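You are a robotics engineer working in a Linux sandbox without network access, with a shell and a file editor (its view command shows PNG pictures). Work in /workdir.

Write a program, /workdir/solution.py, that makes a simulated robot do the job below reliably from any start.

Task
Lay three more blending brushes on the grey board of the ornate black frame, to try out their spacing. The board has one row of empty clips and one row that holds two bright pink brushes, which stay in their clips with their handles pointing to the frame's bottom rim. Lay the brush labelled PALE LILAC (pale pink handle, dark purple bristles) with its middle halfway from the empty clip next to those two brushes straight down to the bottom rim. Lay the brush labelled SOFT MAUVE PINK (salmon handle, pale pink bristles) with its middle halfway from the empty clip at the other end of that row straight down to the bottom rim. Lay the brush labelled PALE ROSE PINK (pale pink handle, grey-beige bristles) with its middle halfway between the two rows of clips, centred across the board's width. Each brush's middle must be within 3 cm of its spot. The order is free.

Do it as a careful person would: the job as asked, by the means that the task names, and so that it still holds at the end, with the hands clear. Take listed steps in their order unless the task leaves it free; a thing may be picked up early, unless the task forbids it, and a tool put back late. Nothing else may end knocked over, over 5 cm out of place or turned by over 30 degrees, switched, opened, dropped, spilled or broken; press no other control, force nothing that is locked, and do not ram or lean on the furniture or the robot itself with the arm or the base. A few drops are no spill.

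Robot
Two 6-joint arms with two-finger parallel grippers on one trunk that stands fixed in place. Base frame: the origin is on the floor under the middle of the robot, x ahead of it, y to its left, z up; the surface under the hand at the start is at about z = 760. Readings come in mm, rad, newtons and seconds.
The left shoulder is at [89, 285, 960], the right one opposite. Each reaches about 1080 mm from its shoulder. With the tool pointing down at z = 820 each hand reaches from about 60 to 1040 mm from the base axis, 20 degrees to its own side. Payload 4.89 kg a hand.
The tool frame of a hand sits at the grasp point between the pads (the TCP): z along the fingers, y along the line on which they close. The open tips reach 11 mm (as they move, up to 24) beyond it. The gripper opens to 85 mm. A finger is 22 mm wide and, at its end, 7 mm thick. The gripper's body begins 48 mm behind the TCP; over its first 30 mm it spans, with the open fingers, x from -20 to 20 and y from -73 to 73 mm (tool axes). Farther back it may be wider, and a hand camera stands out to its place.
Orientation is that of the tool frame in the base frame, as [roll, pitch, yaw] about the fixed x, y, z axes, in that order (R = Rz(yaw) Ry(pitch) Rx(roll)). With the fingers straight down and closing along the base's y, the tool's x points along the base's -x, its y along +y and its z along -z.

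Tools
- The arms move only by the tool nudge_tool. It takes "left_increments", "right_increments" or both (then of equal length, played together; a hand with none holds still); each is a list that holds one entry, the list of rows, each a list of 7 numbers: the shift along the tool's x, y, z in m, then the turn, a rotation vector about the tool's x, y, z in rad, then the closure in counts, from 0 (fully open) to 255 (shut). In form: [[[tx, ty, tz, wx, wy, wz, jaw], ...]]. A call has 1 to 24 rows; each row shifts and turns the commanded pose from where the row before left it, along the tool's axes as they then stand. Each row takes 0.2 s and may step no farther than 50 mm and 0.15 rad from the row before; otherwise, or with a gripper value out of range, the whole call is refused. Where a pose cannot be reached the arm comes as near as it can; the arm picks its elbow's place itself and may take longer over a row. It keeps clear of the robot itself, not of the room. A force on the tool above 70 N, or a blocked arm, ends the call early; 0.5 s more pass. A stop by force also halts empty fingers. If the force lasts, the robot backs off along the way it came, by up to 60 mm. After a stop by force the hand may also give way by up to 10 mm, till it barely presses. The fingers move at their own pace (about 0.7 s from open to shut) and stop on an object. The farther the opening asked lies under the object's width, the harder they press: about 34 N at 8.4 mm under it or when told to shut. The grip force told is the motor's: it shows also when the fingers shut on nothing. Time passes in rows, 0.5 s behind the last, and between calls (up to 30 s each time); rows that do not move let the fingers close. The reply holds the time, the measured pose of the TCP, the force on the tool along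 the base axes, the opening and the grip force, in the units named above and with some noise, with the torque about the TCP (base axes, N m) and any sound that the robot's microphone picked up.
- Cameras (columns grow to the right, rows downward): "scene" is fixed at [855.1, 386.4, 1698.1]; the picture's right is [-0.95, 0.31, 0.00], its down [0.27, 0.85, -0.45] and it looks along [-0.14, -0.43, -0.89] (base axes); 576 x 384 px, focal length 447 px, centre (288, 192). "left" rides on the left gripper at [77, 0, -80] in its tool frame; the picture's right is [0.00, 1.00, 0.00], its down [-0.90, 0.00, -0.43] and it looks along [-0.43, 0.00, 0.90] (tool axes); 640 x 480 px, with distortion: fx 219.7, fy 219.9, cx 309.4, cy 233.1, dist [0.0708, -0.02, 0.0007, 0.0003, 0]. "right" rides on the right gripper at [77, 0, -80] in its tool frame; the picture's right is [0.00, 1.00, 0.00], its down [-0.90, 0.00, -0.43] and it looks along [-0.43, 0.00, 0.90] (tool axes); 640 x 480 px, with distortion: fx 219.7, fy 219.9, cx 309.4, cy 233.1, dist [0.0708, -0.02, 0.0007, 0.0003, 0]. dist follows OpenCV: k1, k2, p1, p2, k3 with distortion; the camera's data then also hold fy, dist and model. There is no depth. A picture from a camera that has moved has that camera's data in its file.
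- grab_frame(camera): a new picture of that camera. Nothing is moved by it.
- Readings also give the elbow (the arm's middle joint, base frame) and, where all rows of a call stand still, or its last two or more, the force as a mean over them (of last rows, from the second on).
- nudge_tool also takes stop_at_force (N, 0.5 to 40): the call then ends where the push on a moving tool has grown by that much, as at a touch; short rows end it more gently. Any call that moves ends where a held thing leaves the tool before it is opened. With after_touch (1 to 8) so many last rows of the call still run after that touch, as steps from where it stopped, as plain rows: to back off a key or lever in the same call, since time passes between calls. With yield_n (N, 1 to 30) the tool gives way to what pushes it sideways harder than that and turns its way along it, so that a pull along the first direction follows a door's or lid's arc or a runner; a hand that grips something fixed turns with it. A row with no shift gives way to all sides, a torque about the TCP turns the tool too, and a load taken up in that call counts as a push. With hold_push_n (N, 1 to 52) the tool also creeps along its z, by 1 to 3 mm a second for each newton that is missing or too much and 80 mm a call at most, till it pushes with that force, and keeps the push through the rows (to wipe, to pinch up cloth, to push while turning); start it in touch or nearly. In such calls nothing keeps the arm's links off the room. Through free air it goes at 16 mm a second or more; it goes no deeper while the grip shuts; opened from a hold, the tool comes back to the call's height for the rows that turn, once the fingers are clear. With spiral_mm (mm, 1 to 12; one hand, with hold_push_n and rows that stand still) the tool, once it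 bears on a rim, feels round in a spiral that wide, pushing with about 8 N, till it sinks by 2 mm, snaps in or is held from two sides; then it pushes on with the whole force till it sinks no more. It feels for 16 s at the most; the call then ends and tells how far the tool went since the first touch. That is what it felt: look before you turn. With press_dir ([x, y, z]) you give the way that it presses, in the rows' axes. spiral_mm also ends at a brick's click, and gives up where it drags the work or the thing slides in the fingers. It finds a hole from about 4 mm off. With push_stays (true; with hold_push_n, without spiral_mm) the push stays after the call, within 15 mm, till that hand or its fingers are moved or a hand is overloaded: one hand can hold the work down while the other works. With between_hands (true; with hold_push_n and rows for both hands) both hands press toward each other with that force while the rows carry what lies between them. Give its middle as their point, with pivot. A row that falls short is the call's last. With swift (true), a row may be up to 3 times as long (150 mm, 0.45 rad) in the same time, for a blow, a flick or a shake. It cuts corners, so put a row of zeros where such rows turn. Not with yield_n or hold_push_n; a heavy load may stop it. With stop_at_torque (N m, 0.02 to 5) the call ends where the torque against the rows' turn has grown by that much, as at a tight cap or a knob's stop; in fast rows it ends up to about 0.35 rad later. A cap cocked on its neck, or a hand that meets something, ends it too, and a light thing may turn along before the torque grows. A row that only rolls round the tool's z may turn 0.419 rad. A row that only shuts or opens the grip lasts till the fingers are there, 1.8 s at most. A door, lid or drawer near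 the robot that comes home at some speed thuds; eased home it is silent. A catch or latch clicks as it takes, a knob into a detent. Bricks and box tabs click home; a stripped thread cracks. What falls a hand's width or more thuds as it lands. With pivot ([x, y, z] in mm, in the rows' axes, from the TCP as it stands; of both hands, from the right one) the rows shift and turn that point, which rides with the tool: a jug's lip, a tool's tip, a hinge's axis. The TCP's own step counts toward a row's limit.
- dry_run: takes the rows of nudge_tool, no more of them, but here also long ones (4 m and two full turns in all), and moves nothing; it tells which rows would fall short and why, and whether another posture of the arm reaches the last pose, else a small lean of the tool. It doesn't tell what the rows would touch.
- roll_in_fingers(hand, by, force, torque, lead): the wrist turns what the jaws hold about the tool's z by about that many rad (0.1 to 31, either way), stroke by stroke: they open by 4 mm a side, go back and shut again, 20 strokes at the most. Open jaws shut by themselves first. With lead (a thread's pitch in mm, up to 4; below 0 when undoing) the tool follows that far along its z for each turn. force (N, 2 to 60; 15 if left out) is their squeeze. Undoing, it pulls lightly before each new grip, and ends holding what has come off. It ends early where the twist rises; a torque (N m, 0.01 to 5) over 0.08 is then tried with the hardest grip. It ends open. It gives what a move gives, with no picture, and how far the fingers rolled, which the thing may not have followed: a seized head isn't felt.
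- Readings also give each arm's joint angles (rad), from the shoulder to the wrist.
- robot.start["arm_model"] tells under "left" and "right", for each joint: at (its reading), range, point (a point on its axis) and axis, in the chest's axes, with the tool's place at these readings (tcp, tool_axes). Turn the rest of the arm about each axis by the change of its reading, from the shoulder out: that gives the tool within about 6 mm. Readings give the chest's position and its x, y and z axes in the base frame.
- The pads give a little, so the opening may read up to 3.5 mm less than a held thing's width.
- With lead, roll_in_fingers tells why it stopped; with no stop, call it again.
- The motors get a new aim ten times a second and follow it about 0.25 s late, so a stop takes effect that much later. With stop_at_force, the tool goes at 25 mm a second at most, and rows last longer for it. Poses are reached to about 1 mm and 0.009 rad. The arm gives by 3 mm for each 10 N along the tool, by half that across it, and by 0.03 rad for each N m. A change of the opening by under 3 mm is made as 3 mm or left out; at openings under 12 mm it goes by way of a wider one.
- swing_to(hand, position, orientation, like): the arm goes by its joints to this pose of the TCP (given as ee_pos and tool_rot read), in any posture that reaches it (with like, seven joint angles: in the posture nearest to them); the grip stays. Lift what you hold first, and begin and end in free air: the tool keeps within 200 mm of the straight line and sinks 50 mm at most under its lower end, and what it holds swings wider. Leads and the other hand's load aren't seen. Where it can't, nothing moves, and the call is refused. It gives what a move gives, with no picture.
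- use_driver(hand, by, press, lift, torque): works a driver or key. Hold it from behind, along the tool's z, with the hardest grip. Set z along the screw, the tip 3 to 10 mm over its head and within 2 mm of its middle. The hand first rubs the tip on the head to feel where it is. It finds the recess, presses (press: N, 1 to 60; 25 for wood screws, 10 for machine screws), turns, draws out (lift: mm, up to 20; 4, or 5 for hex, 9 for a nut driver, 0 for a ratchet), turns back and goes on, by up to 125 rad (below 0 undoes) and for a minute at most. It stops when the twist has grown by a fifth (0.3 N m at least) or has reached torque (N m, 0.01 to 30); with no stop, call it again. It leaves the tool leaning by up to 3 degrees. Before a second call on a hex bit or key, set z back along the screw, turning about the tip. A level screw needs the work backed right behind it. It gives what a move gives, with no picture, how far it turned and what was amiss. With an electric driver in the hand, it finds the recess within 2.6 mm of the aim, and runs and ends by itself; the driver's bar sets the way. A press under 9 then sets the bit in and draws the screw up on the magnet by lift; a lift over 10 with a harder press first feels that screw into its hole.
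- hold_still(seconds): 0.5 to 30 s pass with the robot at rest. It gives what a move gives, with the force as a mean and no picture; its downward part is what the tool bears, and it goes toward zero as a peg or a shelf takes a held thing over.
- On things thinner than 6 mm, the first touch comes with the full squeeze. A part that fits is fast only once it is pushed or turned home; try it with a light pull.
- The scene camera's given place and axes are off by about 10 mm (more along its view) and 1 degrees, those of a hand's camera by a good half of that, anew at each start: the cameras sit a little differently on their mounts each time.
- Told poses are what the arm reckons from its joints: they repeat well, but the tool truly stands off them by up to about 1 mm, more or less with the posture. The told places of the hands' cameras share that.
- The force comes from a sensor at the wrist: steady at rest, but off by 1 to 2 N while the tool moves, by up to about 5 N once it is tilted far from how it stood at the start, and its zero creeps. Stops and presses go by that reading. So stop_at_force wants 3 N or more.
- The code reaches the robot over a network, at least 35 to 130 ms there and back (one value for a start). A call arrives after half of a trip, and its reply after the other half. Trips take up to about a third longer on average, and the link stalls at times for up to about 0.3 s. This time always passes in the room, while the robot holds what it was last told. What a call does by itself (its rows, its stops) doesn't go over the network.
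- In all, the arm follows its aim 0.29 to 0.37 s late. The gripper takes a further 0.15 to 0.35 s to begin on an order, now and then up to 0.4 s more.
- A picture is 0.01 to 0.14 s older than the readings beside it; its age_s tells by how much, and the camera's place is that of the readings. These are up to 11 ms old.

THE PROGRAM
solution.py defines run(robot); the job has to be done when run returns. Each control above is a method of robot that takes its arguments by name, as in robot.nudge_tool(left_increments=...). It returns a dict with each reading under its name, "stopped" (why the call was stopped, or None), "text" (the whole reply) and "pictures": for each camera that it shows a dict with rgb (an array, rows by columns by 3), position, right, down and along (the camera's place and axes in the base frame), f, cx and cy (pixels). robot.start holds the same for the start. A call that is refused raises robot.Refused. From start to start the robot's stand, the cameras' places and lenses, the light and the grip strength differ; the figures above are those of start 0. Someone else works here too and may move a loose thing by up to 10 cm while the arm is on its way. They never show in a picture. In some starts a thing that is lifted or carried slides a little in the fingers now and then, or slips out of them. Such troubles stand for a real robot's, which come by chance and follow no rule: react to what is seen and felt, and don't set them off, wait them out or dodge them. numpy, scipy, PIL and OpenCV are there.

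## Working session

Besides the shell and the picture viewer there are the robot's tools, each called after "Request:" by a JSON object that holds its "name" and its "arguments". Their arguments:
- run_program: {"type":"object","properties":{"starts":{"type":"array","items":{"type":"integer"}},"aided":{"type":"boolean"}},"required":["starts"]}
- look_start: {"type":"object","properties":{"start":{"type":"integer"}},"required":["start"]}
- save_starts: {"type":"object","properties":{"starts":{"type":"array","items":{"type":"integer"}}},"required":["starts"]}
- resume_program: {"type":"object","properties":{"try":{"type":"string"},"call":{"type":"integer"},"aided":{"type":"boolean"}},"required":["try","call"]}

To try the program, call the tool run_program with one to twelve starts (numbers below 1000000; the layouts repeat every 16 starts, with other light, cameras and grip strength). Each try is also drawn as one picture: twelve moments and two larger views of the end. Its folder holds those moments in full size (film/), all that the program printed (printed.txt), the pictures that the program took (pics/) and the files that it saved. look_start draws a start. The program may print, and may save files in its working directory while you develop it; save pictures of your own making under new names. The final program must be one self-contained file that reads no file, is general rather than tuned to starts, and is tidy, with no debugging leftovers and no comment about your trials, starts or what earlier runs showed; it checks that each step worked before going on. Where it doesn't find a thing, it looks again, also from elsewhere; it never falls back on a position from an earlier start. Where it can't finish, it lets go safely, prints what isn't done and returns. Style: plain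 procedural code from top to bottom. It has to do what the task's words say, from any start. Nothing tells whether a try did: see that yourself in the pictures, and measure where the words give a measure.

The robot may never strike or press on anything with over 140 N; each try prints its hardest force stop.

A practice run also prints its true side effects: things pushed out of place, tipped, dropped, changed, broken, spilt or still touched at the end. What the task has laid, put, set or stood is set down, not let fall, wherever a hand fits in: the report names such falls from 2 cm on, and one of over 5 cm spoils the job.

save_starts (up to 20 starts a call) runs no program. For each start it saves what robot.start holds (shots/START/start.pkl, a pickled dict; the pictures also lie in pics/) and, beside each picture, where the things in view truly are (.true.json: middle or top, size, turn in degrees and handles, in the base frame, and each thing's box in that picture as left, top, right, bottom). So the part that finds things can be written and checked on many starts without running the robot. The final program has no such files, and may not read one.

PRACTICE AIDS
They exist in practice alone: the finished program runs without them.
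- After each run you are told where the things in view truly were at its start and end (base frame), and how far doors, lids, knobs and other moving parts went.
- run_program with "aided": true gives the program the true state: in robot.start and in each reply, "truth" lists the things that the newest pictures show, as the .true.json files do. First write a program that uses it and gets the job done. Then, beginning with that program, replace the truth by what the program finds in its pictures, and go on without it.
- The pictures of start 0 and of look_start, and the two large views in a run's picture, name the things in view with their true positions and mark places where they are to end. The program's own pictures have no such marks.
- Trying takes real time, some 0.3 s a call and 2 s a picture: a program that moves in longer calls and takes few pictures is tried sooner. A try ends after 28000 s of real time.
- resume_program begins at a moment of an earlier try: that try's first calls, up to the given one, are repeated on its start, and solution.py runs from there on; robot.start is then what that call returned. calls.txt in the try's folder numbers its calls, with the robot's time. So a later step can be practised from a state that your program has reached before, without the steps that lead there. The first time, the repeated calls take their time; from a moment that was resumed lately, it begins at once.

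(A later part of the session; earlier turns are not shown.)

View /workdir/dev/sc0.png

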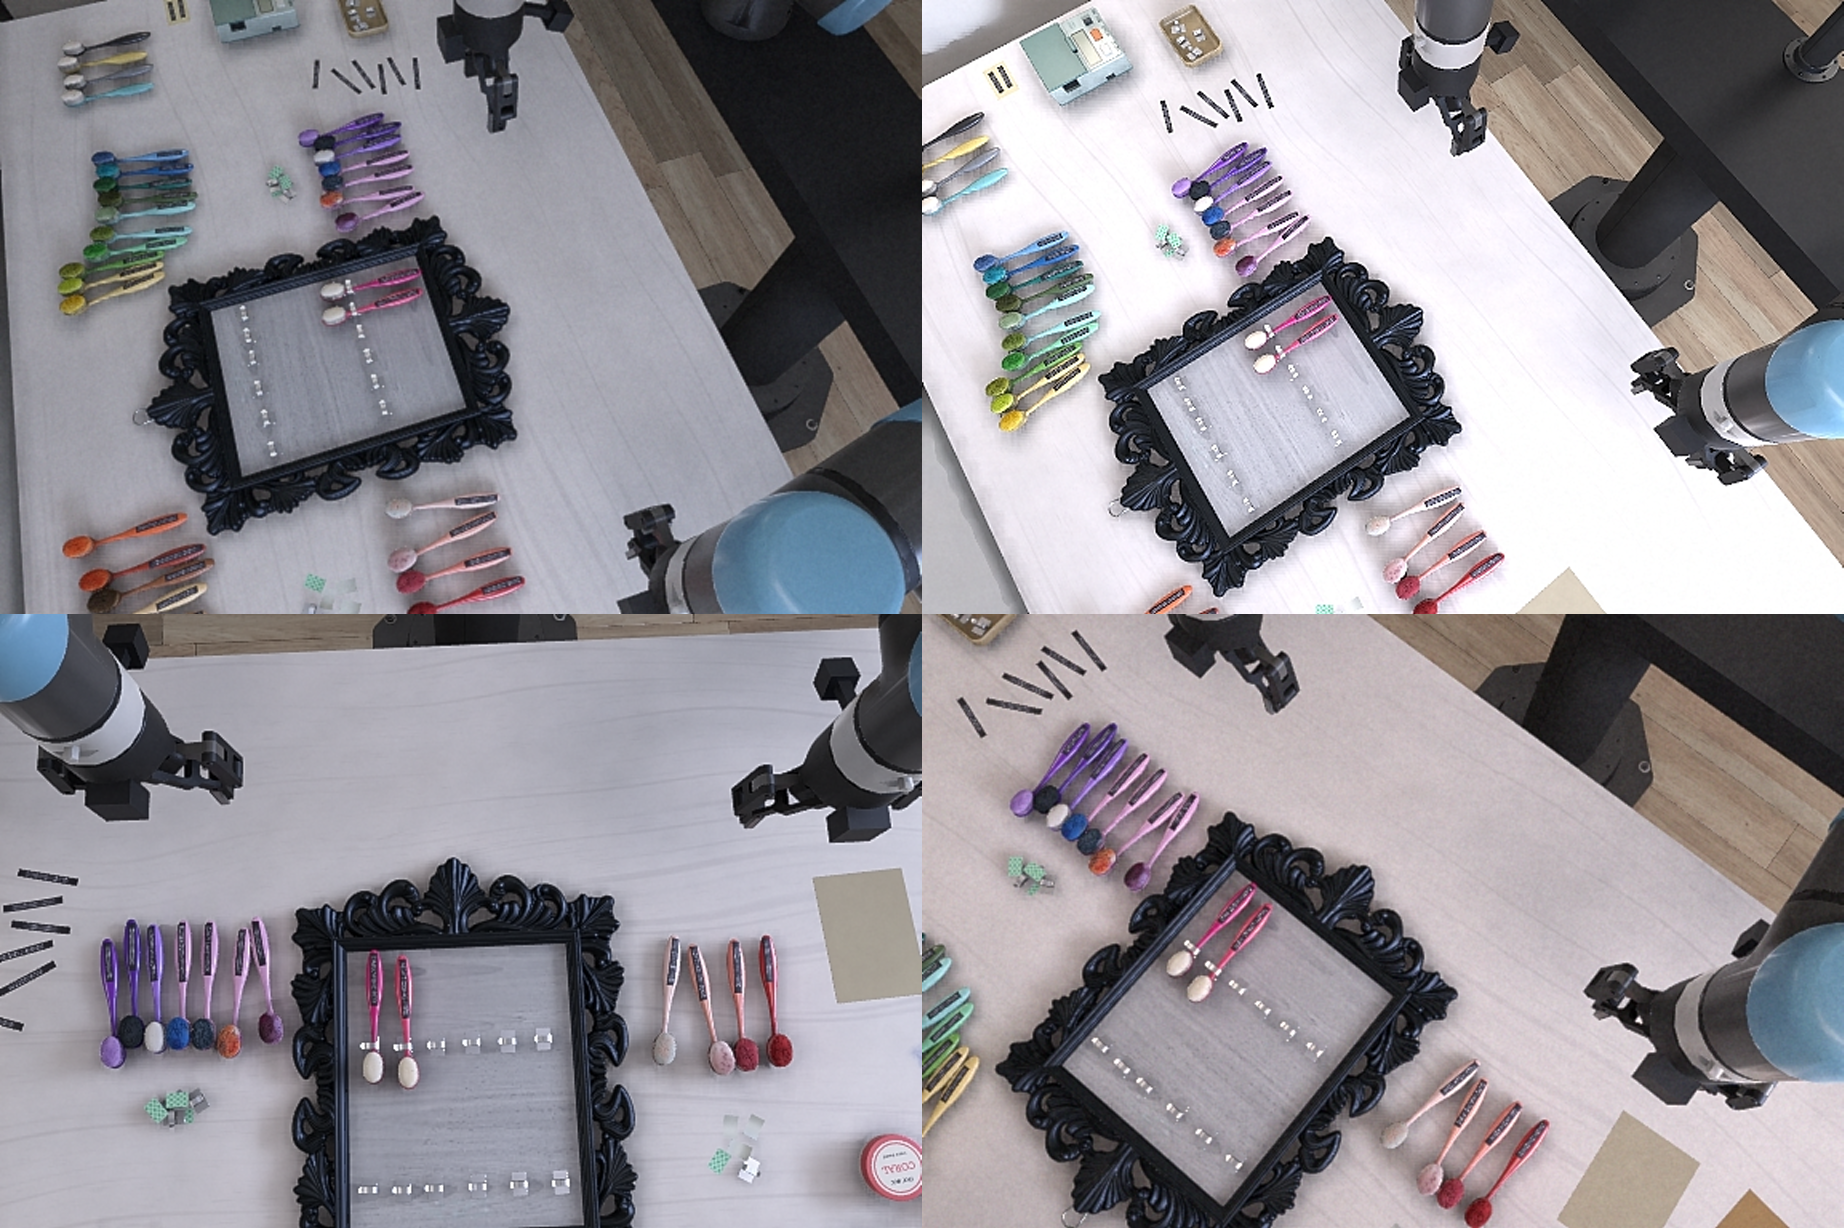

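```bash
cd /workdir; cat > dev/m2.py <<E
import cv2,numpy as np,pickle
ims=[cv2.imread(f'shots/{s}/pics/000_scene.png') for s in range(4,16)]
cv2.imwrite('dev/a.png',np.vstack([np.hstack(ims[i:i+3]) for i in range(0,12,3)]))
ims=[cv2.imread(f'shots/{s}/pics/000_{c}.png') for s in (1,2,8) for c in ('right','left')]
cv2.imwrite('dev/b.png',np.vstack([np.hstack(ims[i:i+2]) for i in range(0,6,2)]))
E
python3 dev/m2.py
```

```text
(no output)
```

View /workdir/dev/a.png

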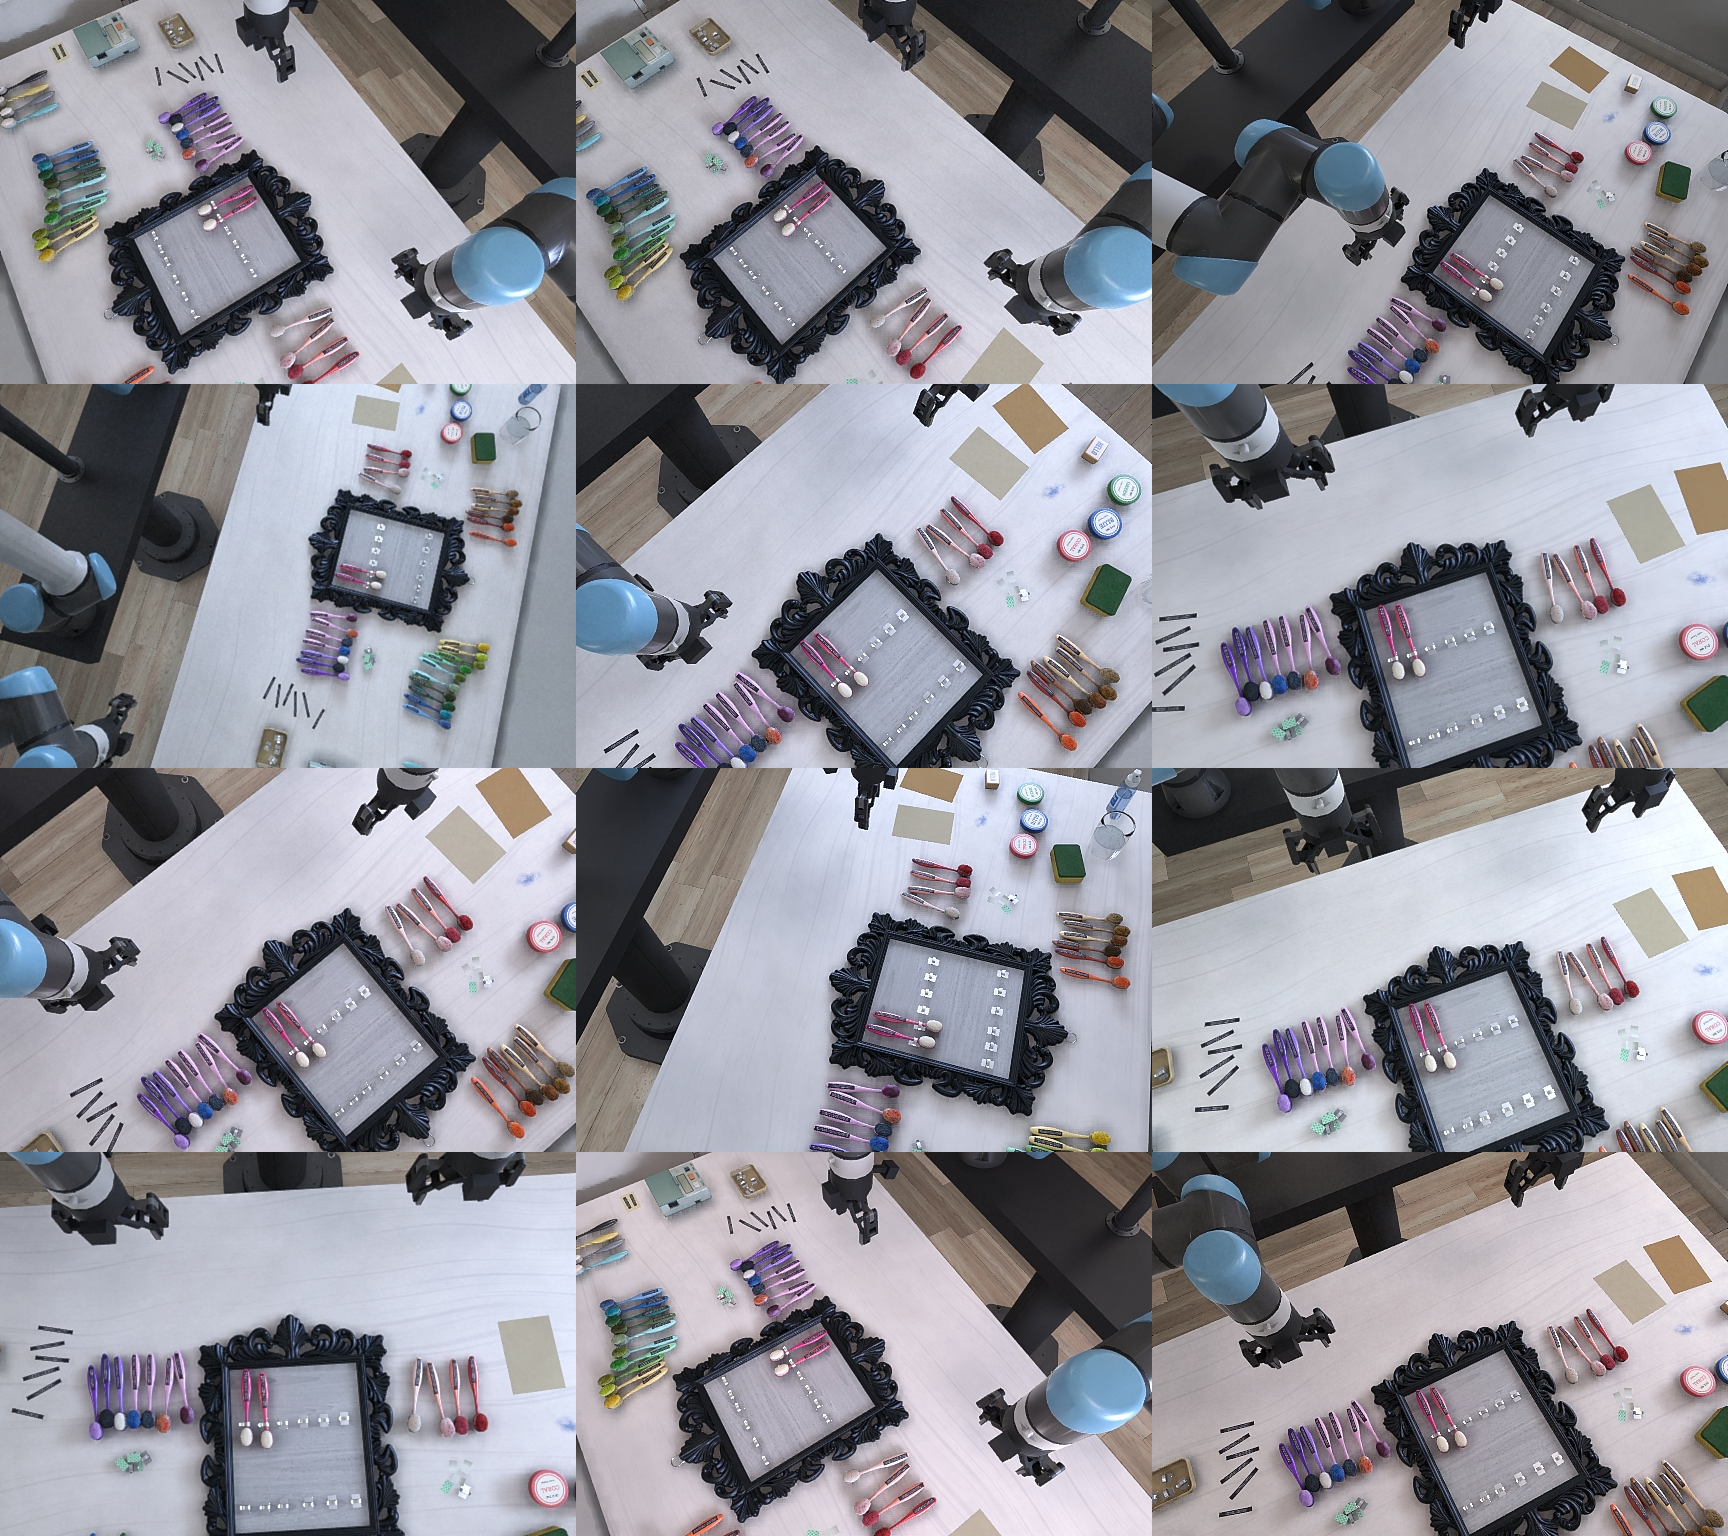

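View /workdir/dev/b.png

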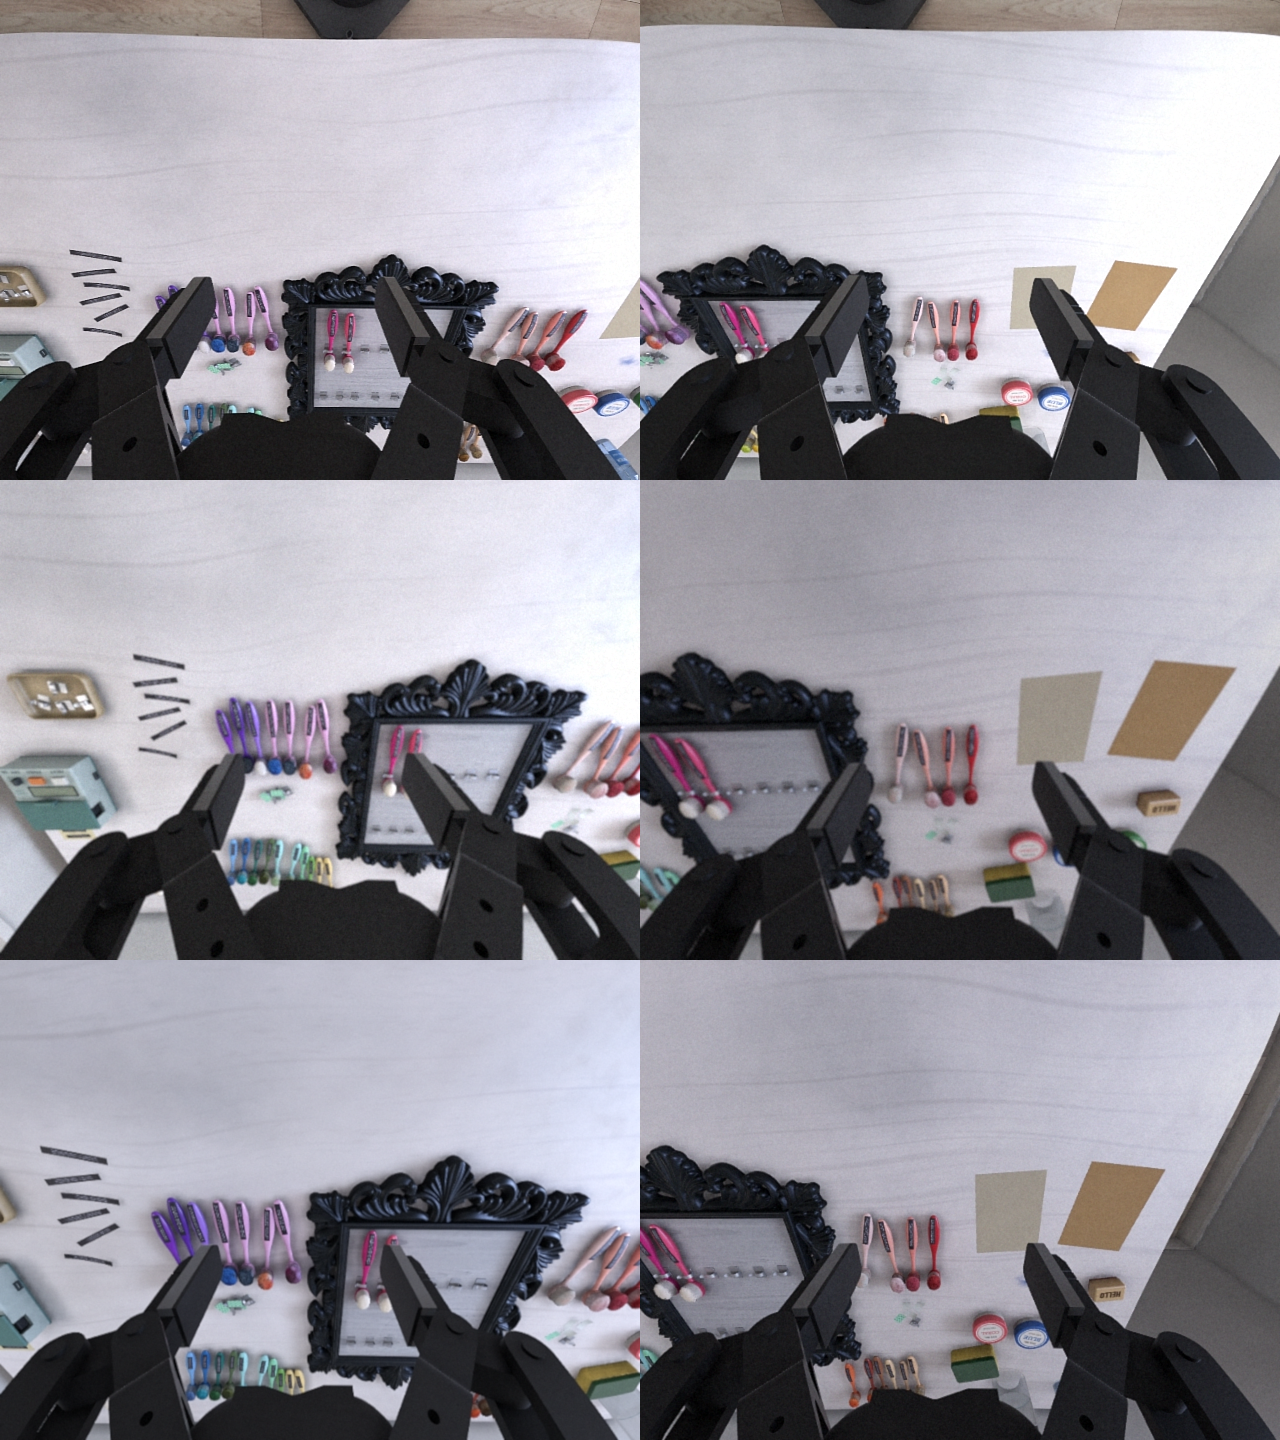

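```bash
cd /workdir; cat > dev/m3.py <<E
import cv2,numpy as np,pickle
from scipy.spatial.transform import Rotation as Ro
np.set_printoptions(precision=3,suppress=True,linewidth=200)
for s in range(0,16,2):
    d=pickle.load(open(f'shots/{s}/start.pkl','rb'))
    for h in ('left','right'):
        R=Ro.from_euler('xyz',d[h+'_tool_rot']).as_matrix();p=np.array(d[h+'_ee_pos']);c=d['pictures'][h]
        print(s,h,np.array(d[h+'_tool_rot']),(R.T@(c['position']-p)).round(1),R.T@c['right'],R.T@c['along'],c['f'],c['fy'],c['cx'],c['cy'],c['dist'][:2], d[h+'_joint angles'][-1])
E
python3 dev/m3.py
cat > dev/base.py <<'E'
import numpy as np, pickle
from scipy.spatial.transform import Rotation as Ro
S={}
LOG=[]
def pose(h):
    r=S['r']; return np.array(r[h+'_ee_pos'],float),Ro.from_euler('xyz',r[h+'_tool_rot']).as_matrix()
def att(yaw,tilt=0):
    return Ro.from_euler('z',yaw,degrees=True).as_matrix()@Ro.from_euler('y',-tilt,degrees=True).as_matrix()@np.diag([-1.,1,-1])
def move(robot,h,p1,R1,jaw,step=40,**kw):
    p,R=pose(h); p1=np.array(p1,float)
    w=Ro.from_matrix(R.T@R1).as_rotvec()
    n=int(max(1,np.ceil(np.linalg.norm(p1-p)/step),np.ceil(np.linalg.norm(w)/0.13)))
    rows=[]
    for i in range(n):
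        Ri=R@Ro.from_rotvec(w*i/n).as_matrix()
        rows.append([*(Ri.T@(p1-p)/n/1000),*(w/n),jaw])
    rows=[[float(v) for v in r] for r in rows]
    for i in range(0,n,24):
        S['r']=robot.nudge_tool(**{h+'_increments':[rows[i:i+24]]},**kw)
    q,Q=pose(h)
    r=S['r']
    print(h,'t',r['time_s'],'to',p1,'err',(q-p1).round(1),np.degrees(Ro.from_matrix(R1.T@Q).as_rotvec()).round(2),r['stopped'],r[h+'_opening'],r[h+'_grasp_force'],r[h+'_wrist_force'],list(r.get('pictures',{})),r[h+'_joint angles'])
def snap(robot,h):
    r=robot.grab_frame(camera=h)
    LOG.append((h,S['r'] if h+'_ee_pos' not in r else r,r['pictures'][h]))
    return r
def dump():
    pickle.dump([(h,{k:v for k,v in r.items() if k!='pictures'},c) for h,r,c in LOG],open('log.pkl','wb'))
E
cat dev/base.py > solution.py; cat >> solution.py <<'E'
def run(robot):
    S['r']=robot.start
    move(robot,'right',[800,-235,900],att(0),0); print(S['r']['text']); print(S['r'].keys())
    r=snap(robot,'right'); print(r['text'], r.keys())
    move(robot,'right',[800,-235,820],att(9),0); snap(robot,'right')
    move(robot,'right',[800,-235,820],att(9),170); snap(robot,'right')
    move(robot,'right',[860,-225,840],att(9,-25),0); snap(robot,'right')
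    move(robot,'right',[850,-40,900],att(0,-25),0); snap(robot,'right')
    move(robot,'right',[860,-40,830],att(0,0),0); snap(robot,'right')
    move(robot,'right',[860,-60,840],att(90,0),0); snap(robot,'right')
    move(robot,'right',[820,-230,840],att(0,0),0)
    move(robot,'right',[820,-240,830],att(-90,0),0); snap(robot,'right')
    move(robot,'right',[650,-350,1000],att(0,0),0)
    move(robot,'left',[840,250,900],att(0),0); snap(robot,'left')
    move(robot,'left',[900,250,840],att(0,-25),0); snap(robot,'left')
    move(robot,'left',[870,250,835],att(90,10),0); snap(robot,'left')
    move(robot,'left',[870,60,840],att(0,0),0); snap(robot,'left')
    move(robot,'left',[930,40,850],att(0,25),0); snap(robot,'left'); snap(robot,'scene')
    move(robot,'left',[870,-70,850],att(-90,25),0); snap(robot,'left'); snap(robot,'scene')
    move(robot,'left',[960,0,860],att(-25,25),255); snap(robot,'left'); snap(robot,'scene')
    dump()
E
```

```text
0 left [-3.142  0.    -3.141] [ 76.8   0.8 -79.8] [-0.     1.     0.001] [-0.431 -0.001  0.902] 219.7 219.9 309.4 233.1 [ 0.071 -0.02 ] -0.209
0 right [-3.141  0.     3.14 ] [ 77.1  -0.1 -80.1] [ 0.001  1.    -0.   ] [-0.431  0.001  0.902] 219.7 219.9 309.4 233.1 [ 0.071 -0.02 ] 0.187
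2 left [-3.142  0.     3.142] [ 76.3   0.6 -79.7] [-0.001  1.     0.002] [-0.431 -0.002  0.902] 219.7 219.9 309.4 233.1 [ 0.071 -0.02 ] 0.04
2 right [3.142 0.    3.141] [ 77.    0.2 -80.2] [-0.     1.     0.001] [-0.431 -0.001  0.902] 219.7 219.9 309.4 233.1 [ 0.071 -0.02 ] -0.023
4 left [-3.14   0.    -3.142] [ 76.4   0.7 -79.8] [ 0.001  1.    -0.   ] [-0.429  0.001  0.903] 219.7 219.9 309.4 233.1 [ 0.071 -0.02 ] -0.03
4 right [-3.141  0.     3.142] [ 77.1   0.4 -80.4] [ 0.  1. -0.] [-0.429  0.     0.903] 219.7 219.9 309.4 233.1 [ 0.071 -0.02 ] 0.124
6 left [-3.142  0.     3.141] [ 77.1   0.5 -79.6] [0.001 1.    0.001] [-0.431 -0.001  0.902] 219.7 219.9 309.4 233.1 [ 0.071 -0.02 ] -0.044
6 right [3.14  0.002 3.14 ] [ 76.7   0.2 -80.3] [0.001 1.    0.001] [-0.43  -0.     0.903] 219.7 219.9 309.4 233.1 [ 0.071 -0.02 ] 0.206
8 left [-3.141  0.    -3.142] [ 77.4  -0.7 -79.9] [ 0.002  1.    -0.   ] [-0.431  0.001  0.902] 219.7 219.9 309.4 233.1 [ 0.071 -0.02 ] -0.051
8 right [ 3.141  0.    -3.141] [ 77.1   0.1 -80.2] [-0.     1.     0.001] [-0.431 -0.001  0.902] 219.7 219.9 309.4 233.1 [ 0.071 -0.02 ] 0.063
10 left [-3.142  0.    -3.142] [ 77.6   0.3 -79.8] [ 0.001  1.    -0.001] [-0.432  0.001  0.902] 219.7 219.9 309.4 233.1 [ 0.071 -0.02 ] 0.019
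10 right [-3.141  0.     3.14 ] [ 77.2  -0.2 -80.2] [ 0.     1.    -0.001] [-0.431  0.001  0.902] 219.7 219.9 309.4 233.1 [ 0.071 -0.02 ] 0.056
12 left [-3.141  0.     3.142] [ 77.5  -0.4 -79.7] [0.    1.    0.001] [-0.431 -0.001  0.902] 219.7 219.9 309.4 233.1 [ 0.071 -0.02 ] -0.117
12 right [3.14  0.002 3.141] [ 76.9   0.1 -80.3] [0.001 1.    0.   ] [-0.431 -0.     0.903] 219.7 219.9 309.4 233.1 [ 0.071 -0.02 ] 0.291
14 left [-3.141  0.     3.142] [ 77.5   0.7 -79.7] [-0.001  1.    -0.001] [-0.43   0.001  0.903] 219.7 219.9 309.4 233.1 [ 0.071 -0.02 ] 0.017
14 right [-3.14   0.002 -3.141] [ 76.9   0.1 -80.2] [ 0.     1.    -0.002] [-0.429  0.002  0.903] 219.7 219.9 309.4 233.1 [ 0.071 -0.02 ] 0.098
```

Request:
{"name": "run_program", "arguments": {"starts": [1], "aided": true}}

```text
start 1: the program ran to its end; ended at 42 s after 35 calls; force stops 0; side effects: none; picture: runs/002_start1/film.png
truly, at the start (base frame, mm): blending brush middle [825.0, -229.0, 772.0], turned 9.0 degrees; fourth lower clip space top [846.0, -32.0, 769.0], turned -90.0 degrees; blending brush middle [866.0, 226.0, 772.0], turned -11.0 degrees; board middle top [995.0, -10.0, 769.0], turned -90.0 degrees; blending brush middle [878.0, 269.0, 772.0], turned 8.0 degrees; lower board space top [845.0, 30.0, 769.0], turned -90.0 degrees; blank card middle [800.0, 465.0, 760.0], turned -86.0 degrees; blending brush middle [837.0, -260.0, 772.0], turned -5.0 degrees; blending brush middle [828.0, -294.0, 772.0], turned -1.0 degrees; blending brush middle [872.0, -105.0, 781.0], turned -1.0 degrees; blending brush middle [874.0, 305.0, 772.0], turned -1.0 degrees; blending brush middle [826.0, -323.0, 772.0], turned 1.0 degrees; blending brush middle [871.0,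 342.0, 772.0], turned -1.0 degrees; sixth lower clip tongue middle [904.0, -108.0, 776.0], turned to -0.0 degrees (shut 0.0, open 28.0); blending brush middle [879.0, -70.0, 781.0], turned 2.0 degrees; blending brush middle [829.0, -353.0, 772.0], turned 5.0 degrees
truly, at the end (base frame, mm): blending brush middle [825.0, -229.0, 772.0], turned 9.0 degrees; fourth lower clip space top [846.0, -32.0, 769.0], turned -90.0 degrees; blending brush middle [866.0, 226.0, 772.0], turned -11.0 degrees; board middle top [995.0, -10.0, 769.0], turned -90.0 degrees; blending brush middle [878.0, 269.0, 772.0], turned 8.0 degrees; lower board space top [845.0, 30.0, 769.0], turned -90.0 degrees; ornate picture frame middle [961.0, -10.0, 769.0], turned -90.0 degrees; third lower clip tongue middle [905.0, 5.0, 776.0], turned to -0.0 degrees (shut 0.0, open 28.0); fourth lower clip tongue middle [906.0, -34.0, 776.0], turned to -0.0 degrees (shut 0.0, open 28.0); second lower clip tongue middle [905.0, 44.0, 776.0], turned to -0.0 degrees (shut 0.0, open 28.0); fifth lower clip tongue middle [907.0, -71.0, 776.0], turned to -0.0 degrees (shut 0.0, open 28.0); blending brush middle [879.0, -70.0, 781.0], turned 2.0 degrees; third upper clip tongue middle [1058.0, 5.0, 776.0], turned to -0.0 degrees (shut 0.0, open 28.0); first lower clip tongue middle [904.0, 84.0, 776.0], turned to -0.0 degrees (shut 0.0, open 28.0); second upper clip tongue middle [1057.0, 49.0, 776.0], turned to -0.0 degrees (shut 0.0, open 28.0); sixth lower clip tongue middle [904.0, -108.0, 776.0], turned to -0.0 degrees (shut 0.0, open 28.0)
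truly, parts that move: sixth lower clip tongue turns from 0 (shut) to 28 (open) degrees: -0 at the start, -0 to -0 on the way, -0 at the end; loose clip tongue turns from 0 (shut) to 28 (open) degrees: -0 at the start, -0 to -0 on the way, -0 at the end; fifth lower clip tongue turns from 0 (shut) to 28 (open) degrees: -0 at the start, -0 to -0 on the way, -0 at the end; third lower clip tongue turns from 0 (shut) to 28 (open) degrees: -0 at the start, -0 to -0 on the way, -0 at the end; second lower clip tongue turns from 0 (shut) to 28 (open) degrees: -0 at the start, -0 to -0 on the way, -0 at the end; first lower clip tongue turns from 0 (shut) to 28 (open) degrees: -0 at the start, -0 to -0 on the way, -0 at the end; fourth lower clip tongue turns from 0 (shut) to 28 (open) degrees: -0 at the start, -0 to -0 on the way, -0 at the end; fourth upper clip tongue turns from 0 (shut) to 28 (open) degrees: -0 at the start, -0 to -0 on the way, -0 at the end
])
right t 3.6 to [ 800. -235.  820.] err [0.3 0.  0.2] [-0.09  0.11 -0.03] None 85.2 0.0 [0.8, -0.1, 1.1] [] [0.068, 0.813, 0.0, 1.264, 2.073, 1.569, -0.089]
right t 5.2 to [ 800. -235.  820.] err [0.3 0.2 0.3] [ 0.32 -0.29  0.03] None 28.4 0.1 [0.3, 0.0, 0.0] [] [0.07, 0.81, 0.0, 1.271, 2.086, 1.576, -0.087]
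right t 6.9 to [ 860. -225.  840.] err [-6.6 -1.3 -3.3] [-0.17 -2.88 -0.08] None 85.2 0.1 [0.7, 0.1, -0.5] [] [0.082, 1.372, 0.0, 0.061, 1.045, 1.595, -0.07]
right t 8.0 to [850. -40. 900.] err [   1.2 -177.6  -60. ] [ 3.2  -2.86 -7.81] None 85.2 0.2 [1.4, 0.1, -0.4] [] [0.091, 1.386, 0.0, 0.023, 1.023, 1.588, -0.054]
right t 9.9 to [860. -40. 830.] err [-1.   0.1  0.6] [0.21 0.11 0.09] None 85.2 0.2 [0.0, -0.7, 0.6] [] [0.293, 1.15, 0.0, 0.576, 1.723, 1.573, 0.295]
right t 13.4 to [860. -60. 840.] err [ 0.7  0.  -1. ] [-0.03 -0.34 -0.1 ] None 85.2 0.0 [0.5, 0.3, 0.8] [] [0.267, 1.112, 0.0, 0.63, 1.744, 1.566, -1.306]
right t 16.8 to [ 820. -230.  840.] err [-0.5 -0.1  0.1] [ 0.03 -0.29 -0.02] None 85.2 0.1 [0.2, -0.4, 0.7] [] [0.073, 0.833, 0.0, 1.171, 2.009, 1.571, 0.073]
right t 20.1 to [ 820. -240.  830.] err [ 0.2  0.7 -0.2] [ 0.21 -0.17 -0.13] None 85.2 0.1 [0.4, 0.1, 1.0] [] [0.061, 0.845, 0.0, 1.176, 2.016, 1.574, 1.63]
right t 23.6 to [ 650. -350. 1000.] err [ 0.1 -0.8  0. ] [ 0.09 -0.11 -0.09] None 85.2 0.2 [0.9, -1.4, 0.0] [] [-0.11, 0.257, 0.0, 1.649, 1.909, 1.573, -0.112]
left t 25.7 to [840. 250. 900.] err [-0.1  0.4 -0.2] [-0.09  0.11  0.02] None 85.2 0.2 [-0.7, 0.6, 0.0] [] [0.045, 0.819, 0.0, 1.031, 1.848, 1.573, 0.045]
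left t 27.2 to [900. 250. 840.] err [-19.4   1.4  18.4] [ 0.17 -8.1   0.1 ] None 85.2 0.0 [0.9, 0.4, -0.7] [] [0.038, 1.347, 0.0, 0.056, 1.108, 1.557, 0.035]
left t 30.6 to [870. 250. 835.] err [-0.3 -0.8  0.5] [-0.13  0.09 -0.21] None 85.2 0.1 [-0.2, 0.2, 0.4] [] [0.096, 0.983, 0.0, 0.899, 1.862, 1.744, 1.672]
left t 34.0 to [870.  60. 840.] err [-0.5  0.5 -1.1] [-0.21 -0.11  0.09] None 85.2 0.0 [0.8, 0.4, -0.6] [] [0.267, 1.147, 0.0, 0.562, 1.709, 1.574, 0.265]
left t 35.7 to [930.  40. 850.] err [ 0.2 -0.2  1. ] [0.13 0.08 0.08] None 85.2 0.0 [-1.4, -0.9, 0.6] [] [0.302, 1.112, 0.0, 0.764, 2.295, 1.695, 0.274]
left t 39.2 to [870. -70. 850.] err [-0.1 -0.4 -0.2] [-0.14 -0.1  -0.11] None 85.2 0.1 [0.0, 0.7, -0.8] [] [0.297, 1.222, 0.0, 0.476, 1.838, 1.154, -1.243]
left t 42.0 to [960.   0. 860.] err [ 0.1  0.  -0.7] [0.12 0.31 0.07] None 0.0 28.5 [-0.9, -1.1, -0.9] [] [0.284, 1.248, 0.0, 0.468, 2.142, 1.504, -0.14]
```

```bash
cd /workdir; ls runs runs/002_start1 runs/002_start1/pics; head -50 runs/002_start1/printed.txt | cut -c1-400; cat > dev/m4.py <<E
import cv2,numpy as np,pickle
L=pickle.load(open('runs/002_start1/log.pkl','rb'))
ims=[c['rgb'][:,:,::-1] for h,r,c in L if h!='scene']
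ims+= [ims[0]*0]*(18-len(ims))
cv2.imwrite('dev/a.png',np.vstack([np.hstack(ims[i:i+3]) for i in range(0,9,3)]))
cv2.imwrite('dev/b.png',np.vstack([np.hstack(ims[i:i+3]) for i in range(9,15,3)]))
E
python3 dev/m4.py
```

```text
runs:
002_start1

runs/002_start1:
calls.txt
film
film.png
log.pkl
pics
printed.txt
solution.py

runs/002_start1/pics:
000_left.json
000_left.png
000_right.json
000_right.png
000_scene.json
000_scene.png
002_right.json
002_right.png
004_right.json
004_right.png
007_right.json
007_right.png
009_right.json
009_right.png
011_right.json
011_right.png
013_right.json
013_right.png
016_right.json
016_right.png
020_right.json
020_right.png
024_left.json
024_left.png
026_left.json
026_left.png
028_left.json
028_left.png
031_left.json
031_left.png
033_left.json
033_left.png
034_scene.json
034_scene.png
036_left.json
036_left.png
037_scene.json
037_scene.png
039_left.json
039_left.png
040_scene.json
040_scene.png
right t 2.1 to [ 800. -235.  900.] err [0.1 0.7 0.1] [-0.09  0.17 -0.03] None 85.2 0.1 [-0.5, -0.9, -0.1] [] [0.068, 0.731, 0.0, 1.19, 1.916, 1.569, 0.07]
time_s: 2.1
left_ee_pos: [586.5, 294.0, 1005.8]
left_tool_rot: [3.14, 0.002, -3.142]
left_wrist_force: [0.4, -0.6, -0.3]
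left_wrist_torque: [0.09, 0.05, 0.0]
left_opening: 85.2
left_grasp_force: 0.1
left_joint angles: [-0.016, 0.131, 0.0, 1.787, 1.922, 1.573, -0.014]
left_elbow: [116.0, 414.1, 1381.0]
right_ee_pos: [800.1, -234.3, 900.1]
right_tool_rot: [3.14, -0.003, -3.141]
right_wrist_force: [-0.5, -0.9, -0.1]
right_wrist_torque: [0.1, -0.07, 0.03]
right_opening: 85.2
right_grasp_force: 0.1
right_joint angles: [0.068, 0.731, 0.0, 1.19, 1.916, 1.569, 0.07]
right_elbow: [341.8, -393.9, 1277.1]
right joints allow a turn about the tool's z of: [2.967, -3.142]
chest position: [0.0, 0.2, 960.1]
chest axes: [[1.0, 0.0, 0.0], [0.0, 1.0, 0.0], [0.0, 0.0, 1.0]]
dict_keys(['stopped', 'text', 'time_s', 'left_ee_pos', 'left_tool_rot', 'left_wrist_force', 'left_wrist_torque', 'left_opening', 'left_grasp_force', 'left_joint angles', 'left_elbow', 'right_ee_pos', 'right_tool_rot', 'right_wrist_force', 'right_wrist_torque', 'right_opening', 'right_grasp_force', 'right_joint angles', 'right_elbow', "right joints allow a turn about the tool's z of", 'chest positi
taken dict_keys(['stopped', 'text', 'taken', 'truth', 'pictures'])
right t 3.6 to [ 800. -235.  820.] err [0.3 0.  0.2] [-0.09  0.11 -0.03] None 85.2 0.0 [0.8, -0.1, 1.1] [] [0.068, 0.813, 0.0, 1.264, 2.073, 1.569, -0.089]
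right t 5.2 to [ 800. -235.  820.] err [0.3 0.2 0.3] [ 0.32 -0.29  0.03] None 28.4 0.1 [0.3, 0.0, 0.0] [] [0.07, 0.81, 0.0, 1.271, 2.086, 1.576, -0.087]
right t 6.9 to [ 860. -225.  840.] err [-6.6 -1.3 -3.3] [-0.17 -2.88 -0.08] None 85.2 0.1 [0.7, 0.1, -0.5] [] [0.082, 1.372, 0.0, 0.061, 1.045, 1.595, -0.07]
right t 8.0 to [850. -40. 900.] err [   1.2 -177.6  -60. ] [ 3.2  -2.86 -7.81] None 85.2 0.2 [1.4, 0.1, -0.4] [] [0.091, 1.386, 0.0, 0.023, 1.023, 1.588, -0.054]
right t 9.9 to [860. -40. 830.] err [-1.   0.1  0.6] [0.21 0.11 0.09] None 85.2 0.2 [0.0, -0.7, 0.6] [] [0.293, 1.15, 0.0, 0.576, 1.723, 1.573, 0.295]
right t 13.4 to [860. -60. 840.] err [ 0.7  0.  -1. ] [-0.03 -0.34 -0.1 ] None 85.2 0.0 [0.5, 0.3, 0.8] [] [0.267, 1.112, 0.0, 0.63, 1.744, 1.566, -1.306]
right t 16.8 to [ 820. -230.  840.] err [-0.5 -0.1  0.1] [ 0.03 -0.29 -0.02] None 85.2 0.1 [0.2, -0.4, 0.7] [] [0.073, 0.833, 0.0, 1.171, 2.009, 1.571, 0.073]
right t 20.1 to [ 820. -240.  830.] err [ 0.2  0.7 -0.2] [ 0.21 -0.17 -0.13] None 85.2 0.1 [0.4, 0.1, 1.0] [] [0.061, 0.845, 0.0, 1.176, 2.016, 1.574, 1.63]
right t 23.6 to [ 650. -350. 1000.] err [ 0.1 -0.8  0. ] [ 0.09 -0.11 -0.09] None 85.2 0.2 [0.9, -1.4, 0.0] [] [-0.11, 0.257, 0.0, 1.649, 1.909, 1.573, -0.112]
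left t 25.7 to [840. 250. 900.] err [-0.1  0.4 -0.2] [-0.09  0.11  0.02] None 85.2 0.2 [-0.7, 0.6, 0.0] [] [0.045, 0.819, 0.0, 1.031, 1.848, 1.573, 0.045]
left t 27.2 to [900. 250. 840.] err [-19.4   1.4  18.4] [ 0.17 -8.1   0.1 ] None 85.2 0.0 [0.9, 0.4, -0.7] [] [0.038, 1.347, 0.0, 0.056, 1.108, 1.557, 0.035]
left t 30.6 to [870. 250. 835.] err [-0.3 -0.8  0.5] [-0.13  0.09 -0.21] None 85.2 0.1 [-0.2, 0.2, 0.4] [] [0.096, 0.983, 0.0, 0.899, 1.862, 1.744, 1.672]
left t 34.0 to [870.  60. 840.] err [-0.5  0.5 -1.1] [-0.21 -0.11  0.09] None 85.2 0.0 [0.8, 0.4, -0.6] [] [0.267, 1.147, 0.0, 0.562, 1.709, 1.574, 0.265]
left t 35.7 to [930.  40. 850.] err [ 0.2 -0.2  1. ] [0.13 0.08 0.08] None 85.2 0.0 [-1.4, -0.9, 0.6] [] [0.302, 1.112, 0.0, 0.764, 2.295, 1.695, 0.274]
left t 39.2 to [870. -70. 850.] err [-0.1 -0.4 -0.2] [-0.14 -0.1  -0.11] None 85.2 0.1 [0.0, 0.7, -0.8] [] [0.297, 1.222, 0.0, 0.476, 1.838, 1.154, -1.243]
left t 42.0 to [960.   0. 860.] err [ 0.1  0.  -0.7] [0.12 0.31 0.07] None 0.0 28.5 [-0.9, -1.1, -0.9] [] [0.284, 1.248, 0.0, 0.468, 2.142, 1.504, -0.14]
```

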